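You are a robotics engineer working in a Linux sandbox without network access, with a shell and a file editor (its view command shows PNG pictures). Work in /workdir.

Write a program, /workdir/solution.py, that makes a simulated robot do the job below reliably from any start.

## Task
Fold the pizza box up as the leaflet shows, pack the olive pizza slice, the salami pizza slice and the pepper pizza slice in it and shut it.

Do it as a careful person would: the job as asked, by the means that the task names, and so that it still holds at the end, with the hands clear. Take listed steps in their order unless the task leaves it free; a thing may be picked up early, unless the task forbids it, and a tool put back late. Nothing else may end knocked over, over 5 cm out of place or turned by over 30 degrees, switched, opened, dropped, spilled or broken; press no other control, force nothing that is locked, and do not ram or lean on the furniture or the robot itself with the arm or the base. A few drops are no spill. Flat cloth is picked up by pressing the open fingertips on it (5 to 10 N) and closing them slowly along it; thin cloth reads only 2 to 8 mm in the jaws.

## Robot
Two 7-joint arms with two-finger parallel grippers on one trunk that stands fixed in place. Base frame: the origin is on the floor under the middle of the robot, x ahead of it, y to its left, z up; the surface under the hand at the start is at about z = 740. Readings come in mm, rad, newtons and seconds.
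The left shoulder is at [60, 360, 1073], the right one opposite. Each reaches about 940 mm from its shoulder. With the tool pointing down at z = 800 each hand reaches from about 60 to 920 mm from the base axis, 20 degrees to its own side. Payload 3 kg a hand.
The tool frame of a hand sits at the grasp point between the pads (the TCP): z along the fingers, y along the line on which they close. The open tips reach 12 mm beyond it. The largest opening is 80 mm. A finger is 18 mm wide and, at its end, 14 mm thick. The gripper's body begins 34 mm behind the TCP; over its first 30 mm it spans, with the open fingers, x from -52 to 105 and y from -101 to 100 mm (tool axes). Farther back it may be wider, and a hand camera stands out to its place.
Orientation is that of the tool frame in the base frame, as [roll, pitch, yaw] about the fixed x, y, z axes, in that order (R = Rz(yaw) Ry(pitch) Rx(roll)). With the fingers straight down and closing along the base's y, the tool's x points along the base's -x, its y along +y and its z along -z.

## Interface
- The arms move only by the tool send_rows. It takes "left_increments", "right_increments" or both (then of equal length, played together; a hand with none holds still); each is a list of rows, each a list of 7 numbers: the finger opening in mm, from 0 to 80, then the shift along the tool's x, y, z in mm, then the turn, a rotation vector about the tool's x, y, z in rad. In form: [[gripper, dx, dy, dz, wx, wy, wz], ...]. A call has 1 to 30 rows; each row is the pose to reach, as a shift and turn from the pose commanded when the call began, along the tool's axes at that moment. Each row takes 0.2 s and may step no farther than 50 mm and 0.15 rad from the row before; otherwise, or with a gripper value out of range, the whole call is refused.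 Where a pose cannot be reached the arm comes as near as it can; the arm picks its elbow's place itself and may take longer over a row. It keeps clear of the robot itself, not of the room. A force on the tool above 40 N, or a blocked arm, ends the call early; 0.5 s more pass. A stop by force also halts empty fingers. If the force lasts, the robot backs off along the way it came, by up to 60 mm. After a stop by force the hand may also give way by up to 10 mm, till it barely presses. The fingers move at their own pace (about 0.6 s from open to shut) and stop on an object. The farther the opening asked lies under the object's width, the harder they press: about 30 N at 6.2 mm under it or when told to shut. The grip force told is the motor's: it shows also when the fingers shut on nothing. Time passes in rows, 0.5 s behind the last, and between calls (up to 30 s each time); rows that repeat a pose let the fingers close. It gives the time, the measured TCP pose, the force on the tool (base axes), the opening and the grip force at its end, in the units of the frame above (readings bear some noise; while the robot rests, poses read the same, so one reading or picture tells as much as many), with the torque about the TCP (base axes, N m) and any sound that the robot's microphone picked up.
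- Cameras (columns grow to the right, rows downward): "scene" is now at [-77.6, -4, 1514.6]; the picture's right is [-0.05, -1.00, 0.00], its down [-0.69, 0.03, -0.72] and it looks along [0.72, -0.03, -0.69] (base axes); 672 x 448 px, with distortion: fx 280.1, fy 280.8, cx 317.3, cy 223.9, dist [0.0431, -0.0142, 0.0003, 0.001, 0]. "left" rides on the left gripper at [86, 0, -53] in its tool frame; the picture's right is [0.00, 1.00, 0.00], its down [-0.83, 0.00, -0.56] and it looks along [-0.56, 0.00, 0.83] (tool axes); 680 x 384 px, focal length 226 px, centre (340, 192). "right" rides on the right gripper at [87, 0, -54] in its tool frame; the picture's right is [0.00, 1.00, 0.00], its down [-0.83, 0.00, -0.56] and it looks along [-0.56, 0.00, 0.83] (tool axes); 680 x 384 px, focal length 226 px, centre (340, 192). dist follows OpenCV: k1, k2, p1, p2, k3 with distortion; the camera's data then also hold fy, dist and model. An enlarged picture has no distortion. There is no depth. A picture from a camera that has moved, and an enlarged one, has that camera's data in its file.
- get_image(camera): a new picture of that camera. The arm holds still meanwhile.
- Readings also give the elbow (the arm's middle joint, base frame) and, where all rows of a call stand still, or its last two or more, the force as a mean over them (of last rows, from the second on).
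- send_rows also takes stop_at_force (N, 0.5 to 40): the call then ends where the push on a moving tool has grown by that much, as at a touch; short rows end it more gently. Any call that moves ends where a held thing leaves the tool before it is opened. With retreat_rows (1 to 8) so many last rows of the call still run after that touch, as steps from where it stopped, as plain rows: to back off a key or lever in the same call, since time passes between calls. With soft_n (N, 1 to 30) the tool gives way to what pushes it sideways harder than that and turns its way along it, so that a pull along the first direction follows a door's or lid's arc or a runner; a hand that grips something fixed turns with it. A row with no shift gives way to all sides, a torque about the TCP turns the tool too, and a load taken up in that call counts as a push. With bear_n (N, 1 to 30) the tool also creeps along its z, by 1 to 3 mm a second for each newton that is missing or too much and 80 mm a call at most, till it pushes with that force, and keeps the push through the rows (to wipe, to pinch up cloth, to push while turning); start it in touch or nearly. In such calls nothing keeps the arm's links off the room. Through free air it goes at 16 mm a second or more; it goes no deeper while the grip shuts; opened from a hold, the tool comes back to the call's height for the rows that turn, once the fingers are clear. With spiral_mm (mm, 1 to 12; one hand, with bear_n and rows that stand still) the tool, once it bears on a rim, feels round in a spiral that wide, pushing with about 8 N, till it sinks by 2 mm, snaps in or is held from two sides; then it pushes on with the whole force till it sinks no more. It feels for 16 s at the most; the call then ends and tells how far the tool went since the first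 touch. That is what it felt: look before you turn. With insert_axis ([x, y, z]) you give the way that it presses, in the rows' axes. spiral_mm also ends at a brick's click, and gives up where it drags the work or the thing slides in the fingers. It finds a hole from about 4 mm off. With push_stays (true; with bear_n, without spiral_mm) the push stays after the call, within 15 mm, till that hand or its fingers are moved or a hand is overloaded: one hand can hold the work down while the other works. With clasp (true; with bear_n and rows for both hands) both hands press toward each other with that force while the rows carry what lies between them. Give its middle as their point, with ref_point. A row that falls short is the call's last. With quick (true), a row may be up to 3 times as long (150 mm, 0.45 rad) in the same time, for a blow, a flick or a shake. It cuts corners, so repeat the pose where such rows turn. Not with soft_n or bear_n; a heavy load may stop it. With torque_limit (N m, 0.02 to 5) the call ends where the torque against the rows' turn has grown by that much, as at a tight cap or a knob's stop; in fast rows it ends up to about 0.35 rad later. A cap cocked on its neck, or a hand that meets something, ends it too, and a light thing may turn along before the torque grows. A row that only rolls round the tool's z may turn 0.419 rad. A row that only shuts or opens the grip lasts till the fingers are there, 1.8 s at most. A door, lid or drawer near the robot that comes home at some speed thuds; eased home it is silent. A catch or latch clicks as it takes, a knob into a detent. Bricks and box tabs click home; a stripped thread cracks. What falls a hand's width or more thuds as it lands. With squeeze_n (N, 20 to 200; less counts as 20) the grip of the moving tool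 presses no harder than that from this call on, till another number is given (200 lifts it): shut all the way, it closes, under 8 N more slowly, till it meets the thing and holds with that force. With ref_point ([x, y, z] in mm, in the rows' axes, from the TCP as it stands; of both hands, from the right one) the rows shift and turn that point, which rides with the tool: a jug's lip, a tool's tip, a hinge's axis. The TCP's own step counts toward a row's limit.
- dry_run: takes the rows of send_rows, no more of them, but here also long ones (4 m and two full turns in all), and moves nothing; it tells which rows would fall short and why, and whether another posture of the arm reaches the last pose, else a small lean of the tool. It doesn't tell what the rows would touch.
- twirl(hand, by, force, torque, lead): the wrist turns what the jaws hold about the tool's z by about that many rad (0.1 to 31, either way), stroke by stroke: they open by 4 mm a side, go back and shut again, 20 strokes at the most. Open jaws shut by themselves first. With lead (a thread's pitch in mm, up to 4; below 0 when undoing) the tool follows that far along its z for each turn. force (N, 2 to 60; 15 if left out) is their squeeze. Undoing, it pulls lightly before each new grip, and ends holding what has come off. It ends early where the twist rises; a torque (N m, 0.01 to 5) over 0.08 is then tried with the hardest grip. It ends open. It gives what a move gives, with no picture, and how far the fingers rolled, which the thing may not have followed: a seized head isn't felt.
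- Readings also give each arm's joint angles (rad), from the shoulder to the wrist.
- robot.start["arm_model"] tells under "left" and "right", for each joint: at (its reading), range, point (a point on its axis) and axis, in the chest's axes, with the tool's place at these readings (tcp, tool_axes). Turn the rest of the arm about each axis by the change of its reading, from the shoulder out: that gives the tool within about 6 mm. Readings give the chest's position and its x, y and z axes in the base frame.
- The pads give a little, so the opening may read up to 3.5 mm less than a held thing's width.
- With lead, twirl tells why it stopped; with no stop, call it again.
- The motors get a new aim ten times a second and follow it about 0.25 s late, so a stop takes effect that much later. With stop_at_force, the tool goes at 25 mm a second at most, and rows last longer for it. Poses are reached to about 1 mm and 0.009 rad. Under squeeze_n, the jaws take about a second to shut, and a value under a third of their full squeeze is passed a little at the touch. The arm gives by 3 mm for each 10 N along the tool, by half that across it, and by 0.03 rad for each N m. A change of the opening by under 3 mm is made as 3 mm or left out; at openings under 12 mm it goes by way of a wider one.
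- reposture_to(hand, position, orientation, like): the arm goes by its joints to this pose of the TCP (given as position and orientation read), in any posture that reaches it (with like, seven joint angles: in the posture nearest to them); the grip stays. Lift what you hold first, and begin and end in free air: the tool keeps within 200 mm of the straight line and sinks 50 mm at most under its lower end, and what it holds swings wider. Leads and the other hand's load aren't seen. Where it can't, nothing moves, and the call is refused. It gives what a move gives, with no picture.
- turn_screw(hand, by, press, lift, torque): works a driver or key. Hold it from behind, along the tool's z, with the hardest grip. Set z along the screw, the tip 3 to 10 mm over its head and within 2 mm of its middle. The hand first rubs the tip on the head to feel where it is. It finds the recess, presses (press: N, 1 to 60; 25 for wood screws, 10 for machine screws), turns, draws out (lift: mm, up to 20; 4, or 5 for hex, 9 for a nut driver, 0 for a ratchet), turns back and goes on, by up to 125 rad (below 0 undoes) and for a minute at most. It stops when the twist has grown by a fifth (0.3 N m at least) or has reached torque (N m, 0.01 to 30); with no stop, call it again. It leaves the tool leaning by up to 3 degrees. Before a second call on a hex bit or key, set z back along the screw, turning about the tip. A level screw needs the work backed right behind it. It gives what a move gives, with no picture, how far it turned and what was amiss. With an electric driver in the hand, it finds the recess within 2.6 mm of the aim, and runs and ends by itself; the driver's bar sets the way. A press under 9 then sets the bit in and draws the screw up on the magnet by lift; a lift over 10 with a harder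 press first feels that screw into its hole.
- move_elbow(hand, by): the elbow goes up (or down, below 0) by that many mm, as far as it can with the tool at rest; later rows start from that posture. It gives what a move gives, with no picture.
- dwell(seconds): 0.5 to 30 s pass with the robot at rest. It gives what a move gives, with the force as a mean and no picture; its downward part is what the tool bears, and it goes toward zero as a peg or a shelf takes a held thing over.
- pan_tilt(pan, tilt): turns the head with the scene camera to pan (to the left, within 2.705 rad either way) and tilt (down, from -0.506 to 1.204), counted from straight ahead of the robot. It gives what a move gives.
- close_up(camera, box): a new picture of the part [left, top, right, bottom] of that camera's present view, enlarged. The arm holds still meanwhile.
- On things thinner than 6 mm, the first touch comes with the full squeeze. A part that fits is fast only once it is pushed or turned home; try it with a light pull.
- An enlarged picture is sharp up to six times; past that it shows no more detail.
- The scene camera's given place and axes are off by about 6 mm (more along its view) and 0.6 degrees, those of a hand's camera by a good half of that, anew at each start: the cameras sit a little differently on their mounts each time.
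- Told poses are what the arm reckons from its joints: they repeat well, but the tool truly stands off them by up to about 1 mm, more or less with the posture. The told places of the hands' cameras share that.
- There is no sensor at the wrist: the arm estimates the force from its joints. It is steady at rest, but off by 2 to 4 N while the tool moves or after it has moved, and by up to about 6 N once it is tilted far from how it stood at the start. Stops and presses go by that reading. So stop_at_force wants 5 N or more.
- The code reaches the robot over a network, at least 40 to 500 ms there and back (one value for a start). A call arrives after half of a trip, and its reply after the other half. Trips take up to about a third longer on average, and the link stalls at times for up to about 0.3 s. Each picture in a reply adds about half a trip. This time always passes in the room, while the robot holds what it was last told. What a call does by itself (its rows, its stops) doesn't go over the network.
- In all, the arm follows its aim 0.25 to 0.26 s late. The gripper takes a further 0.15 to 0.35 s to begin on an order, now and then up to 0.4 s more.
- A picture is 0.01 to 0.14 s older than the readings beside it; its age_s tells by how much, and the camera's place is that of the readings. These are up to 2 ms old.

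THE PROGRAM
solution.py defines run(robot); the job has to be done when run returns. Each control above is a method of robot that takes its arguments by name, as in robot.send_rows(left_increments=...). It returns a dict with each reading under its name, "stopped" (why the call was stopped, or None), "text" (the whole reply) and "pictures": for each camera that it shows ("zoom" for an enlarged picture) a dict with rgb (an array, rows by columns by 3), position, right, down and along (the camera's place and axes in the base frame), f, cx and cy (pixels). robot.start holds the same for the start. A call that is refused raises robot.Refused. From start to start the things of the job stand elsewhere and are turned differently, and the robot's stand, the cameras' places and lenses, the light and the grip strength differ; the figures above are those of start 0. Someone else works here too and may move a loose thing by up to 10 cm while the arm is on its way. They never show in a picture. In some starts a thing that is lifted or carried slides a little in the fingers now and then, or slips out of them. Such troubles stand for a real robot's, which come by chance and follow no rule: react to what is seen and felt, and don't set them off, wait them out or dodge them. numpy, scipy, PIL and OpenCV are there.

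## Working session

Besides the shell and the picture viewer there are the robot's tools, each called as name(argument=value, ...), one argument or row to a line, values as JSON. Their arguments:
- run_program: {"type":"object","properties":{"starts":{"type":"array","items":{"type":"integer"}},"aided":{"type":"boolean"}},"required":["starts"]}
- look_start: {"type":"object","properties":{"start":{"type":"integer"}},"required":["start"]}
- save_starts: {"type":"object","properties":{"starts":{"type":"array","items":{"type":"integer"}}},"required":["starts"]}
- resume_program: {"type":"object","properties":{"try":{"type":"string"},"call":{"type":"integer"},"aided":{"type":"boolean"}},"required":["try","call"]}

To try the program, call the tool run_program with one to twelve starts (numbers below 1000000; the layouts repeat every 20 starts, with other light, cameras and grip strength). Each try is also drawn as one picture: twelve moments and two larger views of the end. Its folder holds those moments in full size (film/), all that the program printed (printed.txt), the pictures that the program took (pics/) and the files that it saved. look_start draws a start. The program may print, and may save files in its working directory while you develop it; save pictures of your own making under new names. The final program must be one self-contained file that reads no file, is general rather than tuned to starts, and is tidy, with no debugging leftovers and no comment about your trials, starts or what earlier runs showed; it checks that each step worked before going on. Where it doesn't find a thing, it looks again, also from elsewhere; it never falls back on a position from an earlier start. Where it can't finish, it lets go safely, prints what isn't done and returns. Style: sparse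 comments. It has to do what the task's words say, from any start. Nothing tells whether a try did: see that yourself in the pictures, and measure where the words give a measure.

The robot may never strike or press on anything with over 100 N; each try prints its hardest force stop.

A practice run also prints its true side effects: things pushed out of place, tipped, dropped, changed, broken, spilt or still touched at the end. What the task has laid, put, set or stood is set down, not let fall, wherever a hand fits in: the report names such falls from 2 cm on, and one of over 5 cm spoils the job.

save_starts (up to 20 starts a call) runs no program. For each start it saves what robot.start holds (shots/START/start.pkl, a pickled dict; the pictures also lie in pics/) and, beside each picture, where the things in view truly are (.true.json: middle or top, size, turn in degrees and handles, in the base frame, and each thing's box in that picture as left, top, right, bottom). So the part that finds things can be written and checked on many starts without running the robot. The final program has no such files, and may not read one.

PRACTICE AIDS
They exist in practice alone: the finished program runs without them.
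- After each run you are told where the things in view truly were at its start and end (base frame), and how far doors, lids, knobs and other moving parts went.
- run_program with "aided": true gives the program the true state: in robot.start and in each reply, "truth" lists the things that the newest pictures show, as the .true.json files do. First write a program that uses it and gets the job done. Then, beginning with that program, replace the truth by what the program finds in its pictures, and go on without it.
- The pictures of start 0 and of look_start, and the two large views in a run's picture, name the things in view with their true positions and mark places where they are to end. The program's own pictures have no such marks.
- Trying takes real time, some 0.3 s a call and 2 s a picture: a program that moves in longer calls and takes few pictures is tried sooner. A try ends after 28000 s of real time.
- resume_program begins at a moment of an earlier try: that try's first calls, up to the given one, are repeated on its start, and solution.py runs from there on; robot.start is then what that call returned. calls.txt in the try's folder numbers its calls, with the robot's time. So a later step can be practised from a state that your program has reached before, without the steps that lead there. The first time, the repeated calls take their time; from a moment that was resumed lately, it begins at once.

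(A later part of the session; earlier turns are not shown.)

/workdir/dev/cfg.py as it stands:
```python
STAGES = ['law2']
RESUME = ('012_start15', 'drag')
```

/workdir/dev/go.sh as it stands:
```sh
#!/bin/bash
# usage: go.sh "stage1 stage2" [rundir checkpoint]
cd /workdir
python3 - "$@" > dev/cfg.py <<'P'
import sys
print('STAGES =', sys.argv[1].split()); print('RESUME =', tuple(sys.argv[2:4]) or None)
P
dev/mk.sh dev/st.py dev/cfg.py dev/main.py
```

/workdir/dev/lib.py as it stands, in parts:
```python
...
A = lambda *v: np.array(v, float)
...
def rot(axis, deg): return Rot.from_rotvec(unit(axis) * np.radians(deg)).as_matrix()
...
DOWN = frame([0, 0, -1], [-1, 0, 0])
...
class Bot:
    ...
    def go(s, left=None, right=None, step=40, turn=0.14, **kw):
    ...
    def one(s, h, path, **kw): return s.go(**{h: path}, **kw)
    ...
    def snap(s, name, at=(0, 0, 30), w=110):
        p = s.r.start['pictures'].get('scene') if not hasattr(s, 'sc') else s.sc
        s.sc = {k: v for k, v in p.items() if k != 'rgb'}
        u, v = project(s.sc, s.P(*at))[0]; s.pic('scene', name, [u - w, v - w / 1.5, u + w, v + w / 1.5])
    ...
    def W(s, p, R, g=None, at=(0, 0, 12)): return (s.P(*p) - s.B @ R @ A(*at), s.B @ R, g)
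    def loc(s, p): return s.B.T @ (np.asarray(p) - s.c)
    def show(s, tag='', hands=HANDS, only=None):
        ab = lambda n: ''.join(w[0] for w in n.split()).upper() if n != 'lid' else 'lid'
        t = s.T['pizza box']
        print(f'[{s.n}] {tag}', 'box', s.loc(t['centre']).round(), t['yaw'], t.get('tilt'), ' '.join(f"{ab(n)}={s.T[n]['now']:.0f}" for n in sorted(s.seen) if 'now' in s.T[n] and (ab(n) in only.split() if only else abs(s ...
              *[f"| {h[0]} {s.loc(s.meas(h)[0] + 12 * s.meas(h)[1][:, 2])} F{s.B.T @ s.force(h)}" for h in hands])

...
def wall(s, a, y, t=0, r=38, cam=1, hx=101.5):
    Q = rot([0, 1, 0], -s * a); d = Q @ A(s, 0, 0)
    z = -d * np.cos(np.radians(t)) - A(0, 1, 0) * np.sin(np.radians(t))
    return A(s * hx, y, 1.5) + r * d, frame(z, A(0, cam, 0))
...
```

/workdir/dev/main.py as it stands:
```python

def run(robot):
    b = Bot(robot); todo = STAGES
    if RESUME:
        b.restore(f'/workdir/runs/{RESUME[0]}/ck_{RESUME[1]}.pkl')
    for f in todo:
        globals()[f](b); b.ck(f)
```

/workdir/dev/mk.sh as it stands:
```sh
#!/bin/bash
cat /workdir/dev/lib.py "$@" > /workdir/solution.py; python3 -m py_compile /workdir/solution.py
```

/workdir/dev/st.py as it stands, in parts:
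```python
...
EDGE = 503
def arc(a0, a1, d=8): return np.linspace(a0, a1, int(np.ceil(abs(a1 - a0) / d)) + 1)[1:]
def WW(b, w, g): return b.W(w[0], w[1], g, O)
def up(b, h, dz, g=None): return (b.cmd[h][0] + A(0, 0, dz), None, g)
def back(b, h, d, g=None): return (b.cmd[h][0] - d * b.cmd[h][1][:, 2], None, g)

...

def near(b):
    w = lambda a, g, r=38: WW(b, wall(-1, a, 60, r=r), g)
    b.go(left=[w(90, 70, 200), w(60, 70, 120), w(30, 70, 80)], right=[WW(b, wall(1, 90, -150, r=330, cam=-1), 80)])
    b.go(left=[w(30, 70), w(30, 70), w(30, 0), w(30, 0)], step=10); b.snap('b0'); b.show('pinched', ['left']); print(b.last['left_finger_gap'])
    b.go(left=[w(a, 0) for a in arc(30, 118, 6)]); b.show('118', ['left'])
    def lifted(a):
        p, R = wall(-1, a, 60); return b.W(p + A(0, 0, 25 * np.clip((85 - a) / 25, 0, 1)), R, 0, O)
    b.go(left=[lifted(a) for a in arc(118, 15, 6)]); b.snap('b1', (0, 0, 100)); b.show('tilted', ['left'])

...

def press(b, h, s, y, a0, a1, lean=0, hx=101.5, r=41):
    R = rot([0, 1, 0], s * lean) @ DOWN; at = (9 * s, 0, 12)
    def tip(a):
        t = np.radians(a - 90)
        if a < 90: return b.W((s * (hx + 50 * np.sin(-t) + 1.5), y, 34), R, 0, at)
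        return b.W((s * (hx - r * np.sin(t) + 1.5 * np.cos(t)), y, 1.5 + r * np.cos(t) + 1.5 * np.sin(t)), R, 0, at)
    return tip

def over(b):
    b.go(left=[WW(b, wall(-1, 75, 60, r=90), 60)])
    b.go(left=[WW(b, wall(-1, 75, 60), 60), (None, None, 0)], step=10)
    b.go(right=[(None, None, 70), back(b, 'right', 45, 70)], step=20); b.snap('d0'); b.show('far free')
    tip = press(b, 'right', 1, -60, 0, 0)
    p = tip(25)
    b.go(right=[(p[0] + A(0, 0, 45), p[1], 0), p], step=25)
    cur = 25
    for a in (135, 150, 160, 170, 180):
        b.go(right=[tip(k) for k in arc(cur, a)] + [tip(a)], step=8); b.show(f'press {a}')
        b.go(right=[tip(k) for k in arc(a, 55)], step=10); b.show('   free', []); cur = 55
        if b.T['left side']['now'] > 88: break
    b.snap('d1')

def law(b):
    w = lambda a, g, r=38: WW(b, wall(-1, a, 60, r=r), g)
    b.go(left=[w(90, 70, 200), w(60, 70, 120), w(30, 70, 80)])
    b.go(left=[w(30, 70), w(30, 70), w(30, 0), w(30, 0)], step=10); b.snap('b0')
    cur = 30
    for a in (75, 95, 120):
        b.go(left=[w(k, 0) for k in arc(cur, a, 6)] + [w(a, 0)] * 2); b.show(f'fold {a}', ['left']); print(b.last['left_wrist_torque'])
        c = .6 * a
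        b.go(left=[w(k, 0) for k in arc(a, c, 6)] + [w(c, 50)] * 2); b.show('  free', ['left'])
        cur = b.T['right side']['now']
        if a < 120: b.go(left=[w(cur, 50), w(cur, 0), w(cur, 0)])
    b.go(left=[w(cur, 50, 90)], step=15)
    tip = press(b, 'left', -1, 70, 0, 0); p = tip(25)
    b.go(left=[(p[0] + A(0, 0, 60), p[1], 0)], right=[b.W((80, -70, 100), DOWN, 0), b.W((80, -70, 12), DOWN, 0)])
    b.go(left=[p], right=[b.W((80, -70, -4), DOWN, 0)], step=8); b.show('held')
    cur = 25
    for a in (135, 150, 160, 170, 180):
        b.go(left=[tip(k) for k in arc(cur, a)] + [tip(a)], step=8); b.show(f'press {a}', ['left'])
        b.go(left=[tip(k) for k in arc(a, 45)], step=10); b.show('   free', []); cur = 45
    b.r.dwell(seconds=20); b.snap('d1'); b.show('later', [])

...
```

resume_program(
  try="013_start15",
  call=17,
  aided=true,
)

```text
start 15: the program ran to its end; ended at 88 s after 15 calls; force stops 0; side effects: pizza box is still touched; picture: runs/014_start15/film.png
truly, at the start (base frame, mm): pizza box middle [637.0, -25.0, 741.0], turned 180.0 degrees; olive pizza slice middle [870.0, 259.0, 753.0], turned 64.0 degrees; pizza box inside top [637.0, -26.0, 743.0], turned 180.0 degrees; salami pizza slice middle [792.0, 292.0, 753.0], turned 67.0 degrees; pepper pizza slice middle [715.0, 324.0, 753.0], turned 70.0 degrees; pizza box right back ear middle [509.0, -156.0, 741.0], turned to 0.0 degrees (shut 90.0, open 0.0); pizza box back wall middle [636.0, -157.0, 741.0], turned to -0.0 degrees (shut 90.0, open 0.0); pizza box right lid wing middle [519.0, -287.0, 741.0], turned to 0.0 degrees (shut 90.0, open 0.0); pizza box right side middle [509.0, -24.0, 741.0], turned to -0.0 degrees (shut 90.0, open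 0.0); pizza box lid middle [636.0, -284.0, 741.0], turned to 0.0 degrees (shut 90.0, open 0.0); pizza box left back ear middle [763.0, -157.0, 741.0], turned to 0.0 degrees (shut 90.0, open 0.0); pizza box left lid wing middle [753.0, -288.0, 741.0], turned to 0.0 degrees (shut 90.0, open 0.0); pizza box inner wall middle [637.0, 165.0, 741.0], turned to 0.0 degrees (shut 90.0, open 0.0); pizza box lid flap middle [636.0, -406.0, 741.0], turned to 0.0 degrees (shut 90.0, open 0.0); pizza box left side middle [764.0, -25.0, 741.0], turned to 0.0 degrees (shut 90.0, open 0.0); pizza box right front ear middle [510.0, 108.0, 741.0], turned to -0.0 degrees (shut 90.0, open 0.0)
truly, at the end (base frame, mm): pizza box middle [634.0, -92.0, 741.0], turned -179.0 degrees; olive pizza slice middle [870.0, 259.0, 753.0], turned 64.0 degrees; pizza box inside top [634.0, -94.0, 743.0], turned -179.0 degrees; salami pizza slice middle [792.0, 292.0, 753.0], turned 67.0 degrees; pepper pizza slice middle [715.0, 324.0, 753.0], turned 70.0 degrees; pizza box right side middle [531.0, -94.0, 767.0], turned to 87.8 degrees (shut 90.0, open 0.0); pizza box left side middle [761.0, -90.0, 742.0], turned to 1.1 degrees (shut 90.0, open 0.0); pizza box right front ear middle [512.0, 33.0, 766.0], turned to -34.8 degrees (shut 90.0, open 0.0); pizza box right back ear middle [517.0, -221.0, 766.0], turned to -34.8 degrees (shut 90.0, open 0.0); pizza box left front ear middle [758.0, 43.0, 742.0], turned to 0.3 degrees (shut 90.0, open 0.0); pizza box left back ear middle [763.0, -222.0, 742.0], turned to 0.0 degrees (shut 90.0, open 0.0); pizza box front wall middle [631.0, 40.0, 742.0], turned to 0.1 degrees (shut 90.0, open 0.0); pizza box back wall middle [636.0, -224.0, 742.0],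 turned to 0.1 degrees (shut 90.0, open 0.0); pizza box wall top middle [631.0, 69.0, 742.0], turned to -0.0 degrees (shut 90.0, open 0.0); pizza box inner wall middle [630.0, 97.0, 742.0], turned to -0.0 degrees (shut 90.0, open 0.0); pizza box left lid wing middle [755.0, -353.0, 742.0], turned to 0.1 degrees (shut 90.0, open 0.0)
truly, parts that move: pizza box right back ear turns from 90 (shut) to 0 (open) degrees: 0 at the start, -70.9 to 0 on the way, -34.8 at the end; pizza box back wall turns from 90 (shut) to 0 (open) degrees: -0 at the start, -0 to 0.1 on the way, 0.1 at the end; pizza box right lid wing turns from 90 (shut) to 0 (open) degrees: 0 at the start, 0 to 0.1 on the way, 0.1 at the end; pizza box right side turns from 90 (shut) to 0 (open) degrees: -0 at the start, -0 to 159.5 on the way, 87.8 at the end; pizza box lid turns from 90 (shut) to 0 (open) degrees: 0 at the start, 0 to 0 on the way, 0 at the end; pizza box left back ear turns from 90 (shut) to 0 (open) degrees: 0 at the start, 0 to 0 on the way, 0 at the end; pizza box left lid wing turns from 90 (shut) to 0 (open) degrees: 0 at the start, 0 to 0.1 on the way, 0.1 at the end; pizza box inner wall turns from 90 (shut) to 0 (open) degrees: 0 at the start, 0 to 0 on the way, -0 at the end
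[10] held box [1. 0. 1.] -180.0 0 LS=1 RS=61 | l [-147.     0.2   31.6] F[-2.7 -0.7  2.6] | r [83.9  0.4  7. ] F[-5.  -2.  12.9]
[11] press 135 box [3. 0. 1.] -180.0 0 LS=1 RS=130 | l [-83.3  -1.3  31.1] F[-7.4 -1.7  4.5]
[12]    free box [3. 0. 1.] -180.0 0 LS=1 RS=68
[13] press 145 box [3. 0. 1.] -179.0 0 LS=1 RBE=-6 RFE=-6 RS=138 | l [-78.8  -0.7  26.9] F[-10.2   4.2   8.5]
[14]    free box [3. 0. 1.] -179.0 0 LS=1 RS=73
[15] press 155 box [4. 0. 1.] -179.0 0 LS=1 RBE=-17 RFE=-17 RS=143 | l [-75.2  -1.   24.3] F[-12.2   2.3  14. ]
[16]    free box [4. 0. 1.] -179.0 0 LS=1 RBE=-6 RFE=-6 RS=78
[17] press 165 box [ 6. -1.  1.] -179.0 0 LS=1 RBE=-30 RFE=-31 RS=148 | l [-72.   -1.3  21.1] F[-13.5   4.2  19.9]
[18]    free box [ 6. -1.  1.] -179.0 0 LS=1 RBE=-17 RFE=-17 RS=83
[19] press 175 box [ 7. -1.  1.] -179.0 0 LS=1 RBE=-71 RFE=-71 RS=160 | l [-68.7  -0.5  14. ] F[-5.5  3.8 17.9]
[20]    free box [ 7. -1.  1.] -179.0 0 LS=1 RBE=-35 RFE=-35 RS=88
[21] later box [ 7. -1.  1.] -179.0 0 LS=1 RBE=-35 RFE=-35 RS=88
== checkpoint law2 after call 21
```

```bash
cd /workdir
python3 - <<'E'
s=open('dev/st.py').read()
i=s.index('def near(b):'); j=s.index('def press(')
s=s[:i]+s[j:s.index('def over(b):')]
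s+='''
def place(b, h, c, yaw=0, lift=0, **kw):
    p, R = b.cmd[h]; pl, Rl = b.loc(p), b.B.T @ R
    c0, y0 = b.c.copy(), np.degrees(np.arctan2(b.B[1, 0], b.B[0, 0])); path = []
    for k in np.linspace(0, 1, 9):
        b.c = c0 + k * (A(*c, 740) - c0); b.B = rot([0, 0, 1], y0 + k * (yaw - y0))
        path.append(b.W(pl + A(0, 0, lift), Rl, None, O))
    b.one(h, path + [b.W(pl, Rl, None, O)], step=20, turn=.08)

def sweep(b, s, y, a, hx=101.5, L=50, r=41, lean=0):
    R = rot([0, 1, 0], s * lean * np.clip((a - 50) / 40, 0, 1)) @ DOWN; t = np.radians(a)
    d, n = A(np.cos(t), np.sin(t)), A(np.sin(t), -np.cos(t))
    k = np.clip((a - 70) / 30, 0, 1)
    e = (1 - k) * (L * d + A(0, -10)) + k * r * d + 1.5 * n
    return b.W((s * (hx + e[0]), y, max(5, 1.5 + e[1])), R, 0, (9 * s, 0, 12))

def sides(b):
    w = lambda a, g, r=38: WW(b, wall(-1, a, 0, r=r), g)
    b.go(left=[w(90, 70, 200), w(60, 70, 120), w(30, 70, 80)])
    b.go(left=[w(30, 70), w(30, 70), w(30, 0), w(30, 0)], step=10)
    b.go(left=[w(a, 0) for a in arc(30, 50, 6)])
    place(b, 'left', (615, -160), lift=3); b.snap('b0'); b.show('carried', ['left'])
    R = rot([0, 1, 0], 12) @ DOWN; at = (-9, 0, 12)
    b.go(right=[b.W((132, -20, 100), R, 80, at), b.W((132, -20, 14), R, 80, at)])
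    b.go(right=[b.W((132, -20, -3), R, 80, at)], step=6); b.show('pressed')
    def tilt(be):
        p, R = wall(-1, 50 + be * .4, 0)
        return b.W(p - A(-101.5, 0, 0) + A(101.5, 0, 0) + rot([0, 1, 0], be) @ A(-203, 0, 0), R, 0, O)
    b.go(left=[tilt(a) for a in arc(0, 50, 4)], step=15); b.snap('b1', (0, 0, 60)); b.show('tilted')
    b.go(left=[tilt(a) for a in arc(50, 0, 4)], step=20)
    b.go(right=[up(b, 'right', 50)]); b.snap('b2'); b.show('laid')
    p = sweep(b, 1, 0, 10)
    b.go(right=[(p[0] + A(8, 0, 50), p[1], 0), (p[0] + A(8, 0, 0), p[1], 0)], left=[w(40, 0)], step=15)
    b.go(right=[sweep(b, 1, 0, a, lean=15) for a in arc(10, 138)], step=8); b.snap('b3'); b.show('swept')
    b.go(right=[sweep(b, 1, 0, a, lean=15) for a in arc(138, 60)] + [up(b, 'right', 100)][:0], step=10)
    b.go(right=[up(b, 'right', 120)]); b.go(right=[WW(b, wall(1, 90, -200, r=150, cam=-1), 50)])
    b.go(left=[w(a, 0) for a in arc(40, 120, 6)] + [w(a, 0) for a in arc(120, 62, 6)]); b.snap('b4'); b.show('sides')
'''
open('dev/st.py','w').write(s)
E
dev/go.sh "sides" 012_start15 drag
```

```text
(no output)
```

resume_program(
  try="012_start15",
  call=6,
  aided=true,
)

```text
start 15: the program ran to its end; ended at 57 s after 20 calls; force stops 0; side effects: pizza box right side is still touched; picture: runs/015_start15/film.png
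truly, at the start (base frame, mm): pizza box middle [637.0, -25.0, 741.0], turned 180.0 degrees; olive pizza slice middle [870.0, 259.0, 753.0], turned 64.0 degrees; pizza box inside top [637.0, -26.0, 743.0], turned 180.0 degrees; salami pizza slice middle [792.0, 292.0, 753.0], turned 67.0 degrees; pepper pizza slice middle [715.0, 324.0, 753.0], turned 70.0 degrees; pizza box right back ear middle [509.0, -156.0, 741.0], turned to 0.0 degrees (shut 90.0, open 0.0); pizza box back wall middle [636.0, -157.0, 741.0], turned to -0.0 degrees (shut 90.0, open 0.0); pizza box right lid wing middle [519.0, -287.0, 741.0], turned to 0.0 degrees (shut 90.0, open 0.0); pizza box right side middle [509.0, -24.0, 741.0], turned to -0.0 degrees (shut 90.0, open 0.0); pizza box lid middle [636.0, -284.0, 741.0], turned to 0.0 degrees (shut 90.0, open 0.0); pizza box left back ear middle [763.0, -157.0, 741.0], turned to 0.0 degrees (shut 90.0, open 0.0); pizza box left lid wing middle [753.0, -288.0, 741.0], turned to 0.0 degrees (shut 90.0, open 0.0); pizza box inner wall middle [637.0, 165.0, 741.0], turned to 0.0 degrees (shut 90.0, open 0.0); pizza box lid flap middle [636.0, -406.0, 741.0], turned to 0.0 degrees (shut 90.0, open 0.0); pizza box left side middle [764.0, -25.0, 741.0], turned to 0.0 degrees (shut 90.0, open 0.0); pizza box right front ear middle [510.0, 108.0, 741.0], turned to -0.0 degrees (shut 90.0, open 0.0)
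truly, at the end (base frame, mm): pizza box middle [621.0, -159.0, 741.0], turned -179.0 degrees; olive pizza slice middle [870.0, 259.0, 753.0], turned 64.0 degrees; pizza box inside top [621.0, -161.0, 743.0], turned -179.0 degrees; salami pizza slice middle [792.0, 292.0, 753.0], turned 67.0 degrees; pepper pizza slice middle [715.0, 324.0, 753.0], turned 70.0 degrees; pizza box right side middle [507.0, -161.0, 764.0], turned to 60.5 degrees (shut 90.0, open 0.0); pizza box right back ear middle [509.0, -293.0, 764.0], turned to 0.0 degrees (shut 90.0, open 0.0); pizza box right front ear middle [505.0, -28.0, 764.0], turned to -0.0 degrees (shut 90.0, open 0.0); pizza box left lid wing middle [742.0, -421.0, 742.0], turned to 1.4 degrees (shut 90.0, open 0.0); pizza box left back ear middle [750.0, -290.0, 744.0], turned to 0.1 degrees (shut 90.0, open 0.0); pizza box front wall middle [619.0, -27.0, 742.0], turned to 0.2 degrees (shut 90.0, open 0.0); pizza box back wall middle [623.0, -292.0, 741.0], turned to 0.0 degrees (shut 90.0, open 0.0); pizza box lid middle [624.0, -419.0, 742.0], turned to -0.0 degrees (shut 90.0, open 0.0); pizza box wall top middle [619.0, 2.0, 742.0], turned to -0.0 degrees (shut 90.0, open 0.0); pizza box inner wall middle [618.0, 30.0, 742.0], turned to -0.0 degrees (shut 90.0, open 0.0); pizza box lid flap middle [626.0, -541.0, 742.0], turned to 0.0 degrees (shut 90.0, open 0.0)
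truly, parts that move: pizza box right back ear turns from 90 (shut) to 0 (open) degrees: 0 at the start, 0 to 0 on the way, 0 at the end; pizza box back wall turns from 90 (shut) to 0 (open) degrees: -0 at the start, -0.2 to 6.2 on the way, 0 at the end; pizza box right lid wing turns from 90 (shut) to 0 (open) degrees: 0 at the start, 0 to 0 on the way, 0 at the end; pizza box right side turns from 90 (shut) to 0 (open) degrees: -0 at the start, -0 to 60.5 on the way, 60.5 at the end; pizza box lid turns from 90 (shut) to 0 (open) degrees: 0 at the start, 0 to 0 on the way, -0 at the end; pizza box left back ear turns from 90 (shut) to 0 (open) degrees: 0 at the start, 0 to 0.1 on the way, 0.1 at the end; pizza box left lid wing turns from 90 (shut) to 0 (open) degrees: 0 at the start, 0 to 1.8 on the way, 1.4 at the end; pizza box inner wall turns from 90 (shut) to 0 (open) degrees: 0 at the start, 0 to 0 on the way, -0 at the end
[11] carried box [5. 1. 1.] -180.0 0 LS=1 RS=48 | l [-117.8   -0.1   24.3] F[-2.9  2.8  4.1]
[13] pressed box [5. 0. 1.] -180.0 0 RS=48 | l [-118.5   -0.7   24.5] F[-2.7  0.5  4.8] | r [123.8 -19.4   4.9] F[-6.  -2.9 11.3]
   ! left hand out of reach, approached as far as the arm can: row 9 (row 9: the arm would meet the other arm; short by 5.0 mm and 0.0 rad)
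[15] tilted box [20.  0. 59.] -180.0 30 BW=6 LLW=2 LS=22 RS=34 | l [-82.3  -0.5 138.3] F[-7.7 -0.5  0. ] | r [125.5 -19.    8.2] F[-5.9 -1.5 16. ]
   ! left hand out of reach, approached as far as the arm can: row 1 (row 1: the arm would meet the other arm; short by 16.0 mm and 0.035 rad)
[18] laid box [25.  0. 63.] -180.0 27 LLW=2 LS=10 RS=36 | l [-79.6   0.1 137. ] F[-2.7 -0.4  2.3] | r [123.1 -20.2  49.4] F[-0.6 -0.9 -0.4]
[21] swept box [9. 0. 1.] -180.0 0 LS=5 RS=38 | l [-117.9   -0.4   20.4] F[-1.5  0.2 10.9] | r [80.7  0.6 29. ] F[ 0.5  0.4 -0.3]
[26] sides box [6. 1. 1.] -179.0 0 LLW=1 RS=60 | l [-111.8   -1.3   29. ] F[-2.9  1.2 12.8] | r [ 101.3 -200.1  139.5] F[-0.5  0.   0. ]
== checkpoint sides after call 26
```

```bash
cd /workdir; cat dev/kin.py; cat dev/util.py; ls runs/015_start15/film; python3 -c "
from PIL import Image
import glob
fs=['runs/015_start15/%s.png'%n for n in ('b0','b1','b2','b3')]
ims=[Image.open(f) for f in fs]; w,h=ims[0].size
m=Image.new('RGB',(2*w,2*h))
for i,im in enumerate(ims): m.paste(im,((i%2)*w,(i//2)*h))
m.save('m.png')"
```

```text
import pickle
exec(open('/workdir/dev/util.py').read())
AM = pickle.load(open('/workdir/shots/0/start.pkl', 'rb'))['arm_model']
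def fk(h, q):
    m = AM[h]; R = np.eye(3); t = np.zeros(3); P = []; Ax = []
    for p, a, q0, qi in zip(m['point'], m['axis'], m['at'], q):
        p = np.array(p); a = unit(a); P.append(R @ p + t); Ax.append(R @ a)
        Q = Rot.from_rotvec(a * (qi - q0)).as_matrix()
        t = R @ (p - Q @ p) + t; R = R @ Q
    o = A(0, 0, 1073)
    return R @ np.array(m['tcp']) + t + o, R @ np.array(m['tool_axes']).T, np.array(P) + o, np.array(Ax)
def ik(h, p, R, q=None, it=120):
    m = AM[h]; lim = np.array(m['range']); q = np.array(m['at'] if q is None else q); q0 = np.array(m['at'])
    for i in range(it):
        p1, R1, P, Ax = fk(h, q)
        e = np.r_[(p - p1) / 300, Rot.from_matrix(R @ R1.T).as_rotvec()]
        J = np.vstack([np.cross(Ax, p1 - P).T / 300, Ax.T])
        Ji = J.T @ np.linalg.inv(J @ J.T + 1e-3 * np.eye(6))
        g = (np.clip(lim[:, 0] + .35 - q, 0, 9) - np.clip(q - lim[:, 1] + .35, 0, 9)) + .02 * (q0 - q) * (i < it - 20)
        dq = Ji @ e + (np.eye(7) - Ji @ J) @ g * (i < it - 10)
        q = np.clip(q + dq * min(1, .2 / (np.abs(dq).max() + 1e-9)), lim[:, 0], lim[:, 1])
    p1, R1, P, Ax = fk(h, q)
    return q, np.linalg.norm(p - p1), np.linalg.norm(Rot.from_matrix(R @ R1.T).as_rotvec()), P
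import sys, json, numpy as np, cv2
from PIL import Image
exec(open('/workdir/dev/lib.py').read())
def load(name):
    p = {k: (np.array(v) if isinstance(v, list) else v) for k, v in json.load(open(name + '.json')).items()}
    p['rgb'] = np.array(Image.open(name + '.png').convert('RGB')); return p
def ortho(p, o, ex, ey, xr, yr, res):
    xs = np.arange(xr[0], xr[1], res); ys = np.arange(yr[0], yr[1], res)
    X, Y = np.meshgrid(xs, ys)
    P = np.asarray(o) + X.reshape(-1, 1) * np.asarray(ex) + Y.reshape(-1, 1) * np.asarray(ey)
    uv = project(p, P).astype(np.float32) - 0.5
    return cv2.remap(p['rgb'], uv[:, 0].reshape(X.shape), uv[:, 1].reshape(X.shape), cv2.INTER_CUBIC)
def grid(im, xr, yr, res, d=20):
    im = im.copy()
    for x in range(int(np.ceil(xr[0] / d)) * d, int(xr[1]), d):
        u = int(round((x - xr[0]) / res)); ov = im.copy(); cv2.line(ov, (u, 0), (u, im.shape[0]), (255, 0, 0), 1); im = cv2.addWeighted(ov, .3, im, .7, 0); cv2.putText(im, str(x), (u + 2, 12), 0, .4, (255, 255, 0))
    for y in range(int(np.ceil(yr[0] / d)) * d, int(yr[1]), d):
        v = int(round((y - yr[0]) / res)); ov = im.copy(); cv2.line(ov, (0, v), (im.shape[1], v), (255, 0, 0), 1); im = cv2.addWeighted(ov, .3, im, .7, 0); cv2.putText(im, str(y), (2, v - 2), 0, .4, (255, 255, 0))
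    return im
00_10s.png
01_15s.png
02_15s.png
03_23s.png
04_29s.png
05_34s.png
06_34s.png
07_42s.png
08_48s.png
09_56s.png
10_56s.png
11_57s.png
```

View /workdir/m.png

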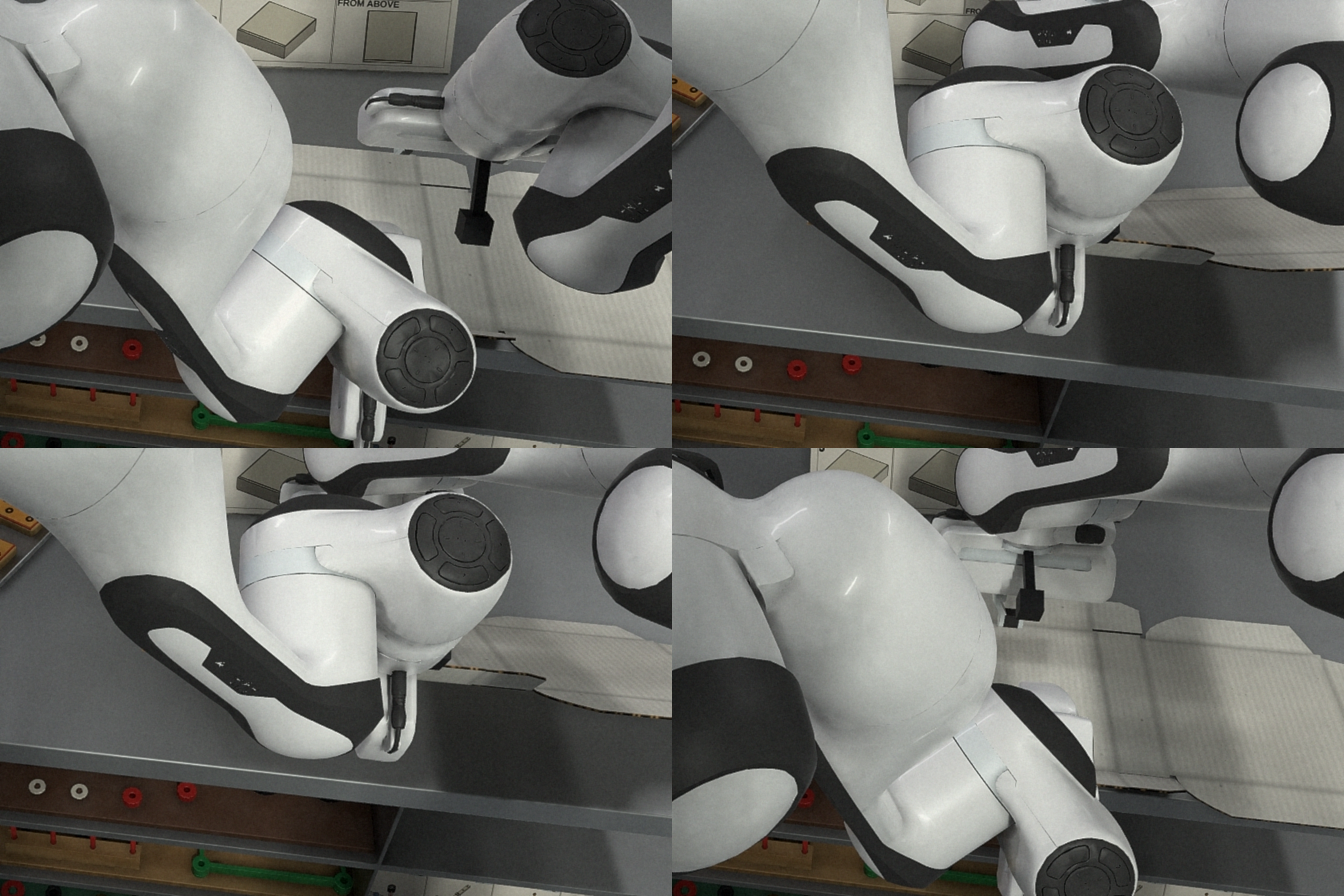

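```bash
cd /workdir
python3 - <<'E'
s=open('dev/st.py').read()
s=s[:s.index('def sides(b):')]
i=s.index('def law(b):'); j=s.index('def place(')
s=s[:i]+s[j:]
s+='''
def sides(b):
    w = lambda a, g, r=38: WW(b, wall(-1, a, 50, r=r), g)
    b.go(left=[w(90, 70, 200), w(60, 70, 120), w(30, 70, 80)], right=[((420, -450, 1000), None, 70)])
    b.go(left=[w(30, 70), w(30, 70), w(30, 0), w(30, 0)], step=10)
    b.go(left=[w(a, 0) for a in [*arc(30, 120, 6), *arc(120, 70, 6)]])
    place(b, 'left', (EDGE + 100, -170), -90, lift=2); b.snap('b0', w=150); b.show('S', ['left'])
    v = lambda a, g, r=36: WW(b, wall(1, a, -135, r=r, cam=-1), g)
    b.go(right=[v(60, 70, 200), v(30, 70, 100)])
    b.go(right=[v(30, 70), v(30, 70), v(30, 0), v(30, 0)], step=10); b.snap('b1', w=150); b.show('ear'); print(b.last['right_finger_gap'])
    b.go(right=[v(a, 0) for a in arc(30, 120, 6)], left=[w(60, 0)]); b.show('120')
    b.go(right=[v(a, 0) for a in arc(120, 62, 6)] + [v(62, 40), v(62, 40, 100), v(80, 40, 200)]); b.snap('b2', w=150); b.show('free')
    b.go(left=[w(70, 0)], right=[((450, -450, 1000), None, 40)])
    place(b, 'left', (EDGE + 130, -170), 0, lift=2); b.snap('b3', w=150); b.show('O', ['left'])

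def hold(b):
    v = lambda a, g, r=38: WW(b, wall(1, a, -70, r=r, cam=-1), g)
    b.go(right=[v(85, 50, 150), v(85, 50, 80)])
    b.go(right=[v(85, 60), v(85, 60), v(90, 0), v(90, 0)], step=15); b.show('hold'); print(b.last['right_finger_gap'])
    b.go(left=[(None, None, 40), back(b, 'left', 70, 40), b.W((-150, 150, 130), DOWN, 0)]); b.snap('c0'); b.show('free', [])

def ear(b, h, s, e, top=160, lean=0, z=26, r=42):
    R = DOWN; hinge = A(s * (101.5 + lean), e * 103.5)
    def tip(a):
        t = np.radians(a); d, n = A(-s * np.sin(t), e * np.cos(t)), A(s * np.cos(t), e * np.sin(t))
        return b.W((*(hinge + r * d + 1.5 * n + A(9, 13) * np.clip(4 * n, -1, 1)), z), R, 0)
    p = tip(-35)
    b.one(h, [(p[0] + A(0, 0, 70), p[1], 0), p], step=25)
    b.one(h, [tip(a) for a in arc(-35, top, 12)], step=12); b.snap(f'e{s}{e}'); b.show('ear', [h])
    b.one(h, [tip(a) for a in arc(top, 100, 12)], step=12); b.one(h, [up(b, h, 70)]); b.snap(f'f{s}{e}'); b.show('  free', [])

def ears(b):
    ear(b, 'left', -1, 1, lean=12); ear(b, 'left', 1, 1)
'''
open('dev/st.py','w').write(s)
E
cat > dev/mont.py <<'E'
import sys, glob
from PIL import Image
run = sorted(glob.glob('/workdir/runs/*'))[-1] if sys.argv[1] == '-' else glob.glob('/workdir/runs/' + sys.argv[1] + '*')[0]
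ims = [Image.open(f'{run}/{n}.png').convert('RGB') for n in sys.argv[2:]]
c = 1 if len(ims) == 1 else 2 if len(ims) <= 4 else 3
w = {1: 900, 2: 600, 3: 448}[c]; h = w * 2 // 3
m = Image.new('RGB', (c * w, -(-len(ims) // c) * h))
for i, im in enumerate(ims):
    k = min(w / im.width, h / im.height); m.paste(im.resize((int(im.width * k), int(im.height * k)), Image.LANCZOS), (i % c * w, i // c * h))
m.save('/workdir/m.png')
E
dev/go.sh "sides hold ears" 012_start15 drag
```

```text
Traceback (most recent call last):
  File "<stdin>", line 3, in <module>
ValueError: substring not found
```

resume_program(
  try="012_start15",
  call=6,
  aided=true,
)

```text
start 15: the program crashed; ended at 56 s after 20 calls; force stops 0; side effects: pizza box right side is still touched; picture: runs/016_start15/film.png
truly, at the start (base frame, mm): pizza box middle [637.0, -25.0, 741.0], turned 180.0 degrees; olive pizza slice middle [870.0, 259.0, 753.0], turned 64.0 degrees; pizza box inside top [637.0, -26.0, 743.0], turned 180.0 degrees; salami pizza slice middle [792.0, 292.0, 753.0], turned 67.0 degrees; pepper pizza slice middle [715.0, 324.0, 753.0], turned 70.0 degrees; pizza box right back ear middle [509.0, -156.0, 741.0], turned to 0.0 degrees (shut 90.0, open 0.0); pizza box back wall middle [636.0, -157.0, 741.0], turned to -0.0 degrees (shut 90.0, open 0.0); pizza box right lid wing middle [519.0, -287.0, 741.0], turned to 0.0 degrees (shut 90.0, open 0.0); pizza box right side middle [509.0, -24.0, 741.0], turned to -0.0 degrees (shut 90.0, open 0.0); pizza box lid middle [636.0, -284.0, 741.0], turned to 0.0 degrees (shut 90.0, open 0.0); pizza box left back ear middle [763.0, -157.0, 741.0], turned to 0.0 degrees (shut 90.0, open 0.0); pizza box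 left lid wing middle [753.0, -288.0, 741.0], turned to 0.0 degrees (shut 90.0, open 0.0); pizza box inner wall middle [637.0, 165.0, 741.0], turned to 0.0 degrees (shut 90.0, open 0.0); pizza box lid flap middle [636.0, -406.0, 741.0], turned to 0.0 degrees (shut 90.0, open 0.0); pizza box left side middle [764.0, -25.0, 741.0], turned to 0.0 degrees (shut 90.0, open 0.0); pizza box right front ear middle [510.0, 108.0, 741.0], turned to -0.0 degrees (shut 90.0, open 0.0)
truly, at the end (base frame, mm): pizza box middle [621.0, -159.0, 741.0], turned -179.0 degrees; olive pizza slice middle [870.0, 259.0, 753.0], turned 64.0 degrees; pizza box inside top [621.0, -161.0, 743.0], turned -179.0 degrees; salami pizza slice middle [792.0, 292.0, 753.0], turned 67.0 degrees; pepper pizza slice middle [715.0, 324.0, 753.0], turned 70.0 degrees; pizza box right side middle [507.0, -161.0, 764.0], turned to 60.7 degrees (shut 90.0, open 0.0); pizza box right back ear middle [509.0, -293.0, 764.0], turned to 0.0 degrees (shut 90.0, open 0.0); pizza box right front ear middle [505.0, -29.0, 764.0], turned to -0.0 degrees (shut 90.0, open 0.0); pizza box left lid wing middle [742.0, -420.0, 742.0], turned to 1.4 degrees (shut 90.0, open 0.0); pizza box left back ear middle [750.0, -289.0, 744.0], turned to 0.4 degrees (shut 90.0, open 0.0); pizza box front wall middle [619.0, -27.0, 742.0], turned to 0.4 degrees (shut 90.0, open 0.0); pizza box back wall middle [623.0, -292.0, 741.0], turned to 0.0 degrees (shut 90.0, open 0.0); pizza box lid middle [625.0, -419.0, 742.0], turned to -0.0 degrees (shut 90.0, open 0.0); pizza box wall top middle [619.0, 2.0, 742.0], turned to -0.0 degrees (shut 90.0, open 0.0); pizza box inner wall middle [618.0, 30.0, 742.0], turned to -0.0 degrees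 (shut 90.0, open 0.0); pizza box lid flap middle [627.0, -541.0, 742.0], turned to 0.0 degrees (shut 90.0, open 0.0)
truly, parts that move: pizza box right back ear turns from 90 (shut) to 0 (open) degrees: 0 at the start, 0 to 0 on the way, 0 at the end; pizza box back wall turns from 90 (shut) to 0 (open) degrees: -0 at the start, -0.2 to 6 on the way, 0 at the end; pizza box right lid wing turns from 90 (shut) to 0 (open) degrees: 0 at the start, 0 to 0 on the way, 0 at the end; pizza box right side turns from 90 (shut) to 0 (open) degrees: -0 at the start, -0 to 60.7 on the way, 60.7 at the end; pizza box lid turns from 90 (shut) to 0 (open) degrees: 0 at the start, 0 to 0 on the way, -0 at the end; pizza box left back ear turns from 90 (shut) to 0 (open) degrees: 0 at the start, 0 to 0.4 on the way, 0.4 at the end; pizza box left lid wing turns from 90 (shut) to 0 (open) degrees: 0 at the start, 0 to 1.7 on the way, 1.4 at the end; pizza box inner wall turns from 90 (shut) to 0 (open) degrees: 0 at the start, 0 to 0 on the way, -0 at the end
[11] carried box [5. 1. 1.] -180.0 0 LS=1 RS=48 | l [-117.8   -0.1   24.3] F[-2.9  2.8  4.1]
[13] pressed box [5. 0. 1.] -180.0 0 RS=48 | l [-118.5   -0.7   24.5] F[-2.6  0.7  2.8] | r [124.2 -20.4   4.9] F[-6.9 -2.4 12.3]
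   ! left hand out of reach, approached as far as the arm can: row 9 (row 9: the arm would meet the other arm; short by 5.0 mm and 0.0 rad)
[15] tilted box [19.  0. 59.] -180.0 30 BW=6 LLW=2 LS=22 RS=34 | l [-82.8  -0.4 137.5] F[-7.4  0.4  0. ] | r [125.9 -20.1   8.2] F[-4.7 -2.4 15.5]
   ! left hand out of reach, approached as far as the arm can: row 1 (row 1: the arm would meet the other arm; short by 17.0 mm and 0.035 rad)
[18] laid box [25.  0. 63.] 180.0 27 LLW=2 LS=9 RS=36 | l [-79.8  -0.  136.7] F[-2.5 -0.4  1.4] | r [123.1 -20.1  48.5] F[-0.7 -1.1 -0.7]
[21] swept box [9. 0. 1.] -180.0 0 LS=5 RS=38 | l [-117.8   -0.8   20.6] F[-0.3  0.4  8.8] | r [80.8 -0.  28.1] F[ 0.7  0.8 -0.9]
[26] sides box [6. 1. 1.] -179.0 0 LLW=1 RS=61 | l [-111.4   -1.8   29.1] F[-4.7  0.3 12. ] | r [ 101.4 -200.1  139.4] F[-0.1  0.1  0.8]
== checkpoint sides after call 26
Traceback (most recent call last):
  File "solution.py", line 195, in run
    globals()[f](b); b.ck(f)
    ~~~~~~~~~^^^
KeyError: 'hold'
```

```bash
cd /workdir; python3 - <<'E'
s=open('dev/st.py').read()
s=s[:s.index('def sides(b):')]
s+='''
def sides(b):
    w = lambda a, g, r=38: WW(b, wall(-1, a, 50, r=r), g)
    b.go(left=[w(90, 70, 200), w(60, 70, 120), w(30, 70, 80)], right=[((420, -450, 1000), None, 70)])
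    b.go(left=[w(30, 70), w(30, 70), w(30, 0), w(30, 0)], step=10)
    b.go(left=[w(a, 0) for a in [*arc(30, 120, 6), *arc(120, 70, 6)]])
    place(b, 'left', (EDGE + 100, -170), -90, lift=2); b.snap('b0', w=150); b.show('S', ['left'])
    v = lambda a, g, r=36: WW(b, wall(1, a, -135, r=r, cam=-1), g)
    b.go(right=[v(60, 70, 200), v(30, 70, 100)])
    b.go(right=[v(30, 70), v(30, 70), v(30, 0), v(30, 0)], step=10); b.snap('b1', w=150); b.show('ear'); print(b.last['right_finger_gap'])
    b.go(right=[v(a, 0) for a in arc(30, 120, 6)], left=[w(60, 0)]); b.show('120')
    b.go(right=[v(a, 0) for a in arc(120, 62, 6)] + [v(62, 40), v(62, 40, 100), v(80, 40, 200)]); b.snap('b2', w=150); b.show('free')
    b.go(left=[w(70, 0)], right=[((450, -450, 1000), None, 40)])
    place(b, 'left', (EDGE + 130, -170), 0, lift=2); b.snap('b3', w=150); b.show('O', ['left'])

def hold(b):
    v = lambda a, g, r=38: WW(b, wall(1, a, -70, r=r, cam=-1), g)
    b.go(right=[v(85, 50, 150), v(85, 50, 80)])
    b.go(right=[v(85, 60), v(85, 60), v(90, 0), v(90, 0)], step=15); b.show('hold'); print(b.last['right_finger_gap'])
    b.go(left=[(None, None, 40), back(b, 'left', 70, 40), b.W((-150, 150, 130), DOWN, 0)]); b.snap('c0'); b.show('free', [])

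def ear(b, h, s, e, top=160, lean=0, z=26, r=42):
    R = DOWN; hinge = A(s * (101.5 + lean), e * 103.5)
    def tip(a):
        t = np.radians(a); d, n = A(-s * np.sin(t), e * np.cos(t)), A(s * np.cos(t), e * np.sin(t))
        return b.W((*(hinge + r * d + 1.5 * n + A(9, 13) * np.clip(4 * n, -1, 1)), z), R, 0)
    p = tip(-35)
    b.one(h, [(p[0] + A(0, 0, 70), p[1], 0), p], step=25)
    b.one(h, [tip(a) for a in arc(-35, top, 12)], step=12); b.snap(f'e{s}{e}'); b.show('ear', [h])
    b.one(h, [tip(a) for a in arc(top, 100, 12)], step=12); b.one(h, [up(b, h, 70)]); b.snap(f'f{s}{e}'); b.show('  free', [])

def ears(b):
    ear(b, 'left', -1, 1, lean=12); ear(b, 'left', 1, 1)
'''
open('dev/st.py','w').write(s)
E
dev/go.sh "sides hold ears" 012_start15 drag; grep -n "^def " dev/st.py
```

```text
4:def arc(a0, a1, d=8): return np.linspace(a0, a1, int(np.ceil(abs(a1 - a0) / d)) + 1)[1:]
5:def WW(b, w, g): return b.W(w[0], w[1], g, O)
6:def up(b, h, dz, g=None): return (b.cmd[h][0] + A(0, 0, dz), None, g)
7:def back(b, h, d, g=None): return (b.cmd[h][0] - d * b.cmd[h][1][:, 2], None, g)
9:def drag(b):
19:def press(b, h, s, y, a0, a1, lean=0, hx=101.5, r=41):
28:def place(b, h, c, yaw=0, lift=0, **kw):
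36:def sweep(b, s, y, a, hx=101.5, L=50, r=41, lean=0):
44:def sides(b):
58:def hold(b):
64:def ear(b, h, s, e, top=160, lean=0, z=26, r=42):
74:def ears(b):
```

resume_program(
  try="012_start15",
  call=6,
  aided=true,
)

```text
start 15: the program ran to its end; ended at 87 s after 30 calls; force stops 1, the hardest at 51 N; side effects: pizza box left side is still touched; picture: runs/017_start15/film.png
truly, at the start (base frame, mm): pizza box middle [637.0, -25.0, 741.0], turned 180.0 degrees; olive pizza slice middle [870.0, 259.0, 753.0], turned 64.0 degrees; pizza box inside top [637.0, -26.0, 743.0], turned 180.0 degrees; salami pizza slice middle [792.0, 292.0, 753.0], turned 67.0 degrees; pepper pizza slice middle [715.0, 324.0, 753.0], turned 70.0 degrees; pizza box right back ear middle [509.0, -156.0, 741.0], turned to 0.0 degrees (shut 90.0, open 0.0); pizza box back wall middle [636.0, -157.0, 741.0], turned to -0.0 degrees (shut 90.0, open 0.0); pizza box right lid wing middle [519.0, -287.0, 741.0], turned to 0.0 degrees (shut 90.0, open 0.0); pizza box right side middle [509.0, -24.0, 741.0], turned to -0.0 degrees (shut 90.0, open 0.0); pizza box lid middle [636.0, -284.0, 741.0], turned to 0.0 degrees (shut 90.0, open 0.0); pizza box left back ear middle [763.0, -157.0, 741.0], turned to 0.0 degrees (shut 90.0, open 0.0); pizza box left lid wing middle [753.0, -288.0, 741.0], turned to 0.0 degrees (shut 90.0, open 0.0); pizza box inner wall middle [637.0, 165.0, 741.0], turned to 0.0 degrees (shut 90.0, open 0.0); pizza box lid flap middle [636.0, -406.0, 741.0], turned to 0.0 degrees (shut 90.0, open 0.0); pizza box left side middle [764.0, -25.0, 741.0], turned to 0.0 degrees (shut 90.0, open 0.0); pizza box right front ear middle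 [510.0, 108.0, 741.0], turned to -0.0 degrees (shut 90.0, open 0.0)
truly, at the end (base frame, mm): pizza box middle [633.0, -184.0, 741.0], turned -179.0 degrees; olive pizza slice middle [870.0, 259.0, 753.0], turned 64.0 degrees; pizza box inside top [633.0, -185.0, 743.0], turned -179.0 degrees; salami pizza slice middle [792.0, 292.0, 753.0], turned 67.0 degrees; pepper pizza slice middle [715.0, 324.0, 753.0], turned 70.0 degrees; pizza box left back ear middle [736.0, -314.0, 767.0], turned to 0.9 degrees (shut 90.0, open 0.0); pizza box left side middle [735.0, -182.0, 767.0], turned to 89.9 degrees (shut 90.0, open 0.0); pizza box left front ear middle [733.0, -50.0, 767.0], turned to -0.5 degrees (shut 90.0, open 0.0); pizza box back wall middle [635.0, -316.0, 741.0], turned to 0.0 degrees (shut 90.0, open 0.0); pizza box front wall middle [631.0, -51.0, 742.0], turned to 0.3 degrees (shut 90.0, open 0.0); pizza box wall top middle [631.0, -23.0, 742.0], turned to 0.0 degrees (shut 90.0, open 0.0); pizza box inner wall middle [630.0, 6.0, 742.0], turned to -0.0 degrees (shut 90.0, open 0.0); pizza box left lid wing middle [755.0, -445.0, 742.0], turned to 0.2 degrees (shut 90.0, open 0.0); pizza box right front ear middle [535.0, -77.0, 780.0], turned to 80.2 degrees (shut 90.0, open 0.0); pizza box lid middle [637.0, -443.0, 741.0], turned to -0.0 degrees (shut 90.0, open 0.0); pizza box right back ear middle [517.0, -317.0, 761.0], turned to 0.0 degrees (shut 90.0, open 0.0)
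truly, parts that move: pizza box right back ear turns from 90 (shut) to 0 (open) degrees: 0 at the start, 0 to 0 on the way, 0 at the end; pizza box back wall turns from 90 (shut) to 0 (open) degrees: -0 at the start, -3.8 to -0 on the way, 0 at the end; pizza box right lid wing turns from 90 (shut) to 0 (open) degrees: 0 at the start, 0 to 0 on the way, 0 at the end; pizza box right side turns from 90 (shut) to 0 (open) degrees: -0 at the start, -0 to 69.9 on the way, 49.3 at the end; pizza box lid turns from 90 (shut) to 0 (open) degrees: 0 at the start, -2 to 0 on the way, -0 at the end; pizza box left back ear turns from 90 (shut) to 0 (open) degrees: 0 at the start, 0 to 0.9 on the way, 0.9 at the end; pizza box left lid wing turns from 90 (shut) to 0 (open) degrees: 0 at the start, 0 to 0.2 on the way, 0.2 at the end; pizza box inner wall turns from 90 (shut) to 0 (open) degrees: 0 at the start, 0 to 0 on the way, -0 at the end
[11] S box [4. 2. 1.] 91.0 0 BW=-3 RS=69 | l [-109.8   50.4   31.6] F[-2.7 -4.9 10.8]
[14] ear box [4. 2. 4.] 91.0 1 BW=-3 LS=27 lid=-2 RS=70 | l [-109.3   50.9   31.4] F[-1.  -3.3  9.9] | r [ 121.1 -135.4   14.3] F[ 0.8 -0.   2.3]
2.9
[15] 120 box [0. 3. 5.] 90.0 2 BW=-3 LS=118 lid=-2 RS=62 | l [-117.2   53.    29.3] F[-3.3  1.8  9. ] | r [  91.3 -136.2   22.8] F[ 7.9 -4.8  0.1]
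[17] free box [3. 3. 1.] 90.0 0 BW=-4 LS=59 RS=59 | l [-115.1   52.2   29.1] F[-1.   0.1  7. ] | r [ 133.9 -135.6  186.7] F[-0.4  0.1  0.1]
[20] O box [ 4. -1.  2.] 180.0 0 LS=59 RS=69 | l [-109.7   49.1   31.8] F[-2.5  3.6 10.7]
== checkpoint sides after call 20
[22] hold box [ 3. -2.  1.] 180.0 0 LS=90 RS=69 | l [-110.3   48.8   31.5] F[-5.1  4.8 11.6] | r [103.2 -71.   28.5] F[ 5.3 -2.3  1.3]
2.9
[24] free box [ 0. -1.  1.] 180.0 0 LS=89 RS=57
== checkpoint hold after call 24
[27] ear box [-1. -2.  1.] -180.0 0 LS=89 RFE=154 RS=49 | l [-88.8  77.2  25.9] F[-0.7  3.1  3.3]
[30]   free box [-1. -2.  1.] -180.0 0 LS=89 RFE=81 RS=49
   ! left hand out of reach, approached as far as the arm can: row 9 (row 9: the arm is stretched; short by 12.0 mm and 0.0 rad)
   ! left hand out of reach, approached as far as the arm can: row 4 (row 4: the arm is stretched; short by 12.0 mm and 0.0 rad)
[33] ear box [-1. -1.  1.] -180.0 0 LS=89 RFE=81 | l [124.2 126.9  61.9] F[-0.2  0.9 -0.2]
   stopped: stopped in row 8 (left hand): the force on the tool passed its limit at 51 N (the readings are from after the stop); the commanded pose is now the measured one
[36]   free box [  0. -14.   1.] -179.0 0 LS=90 RFE=80
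== checkpoint ears after call 36
```

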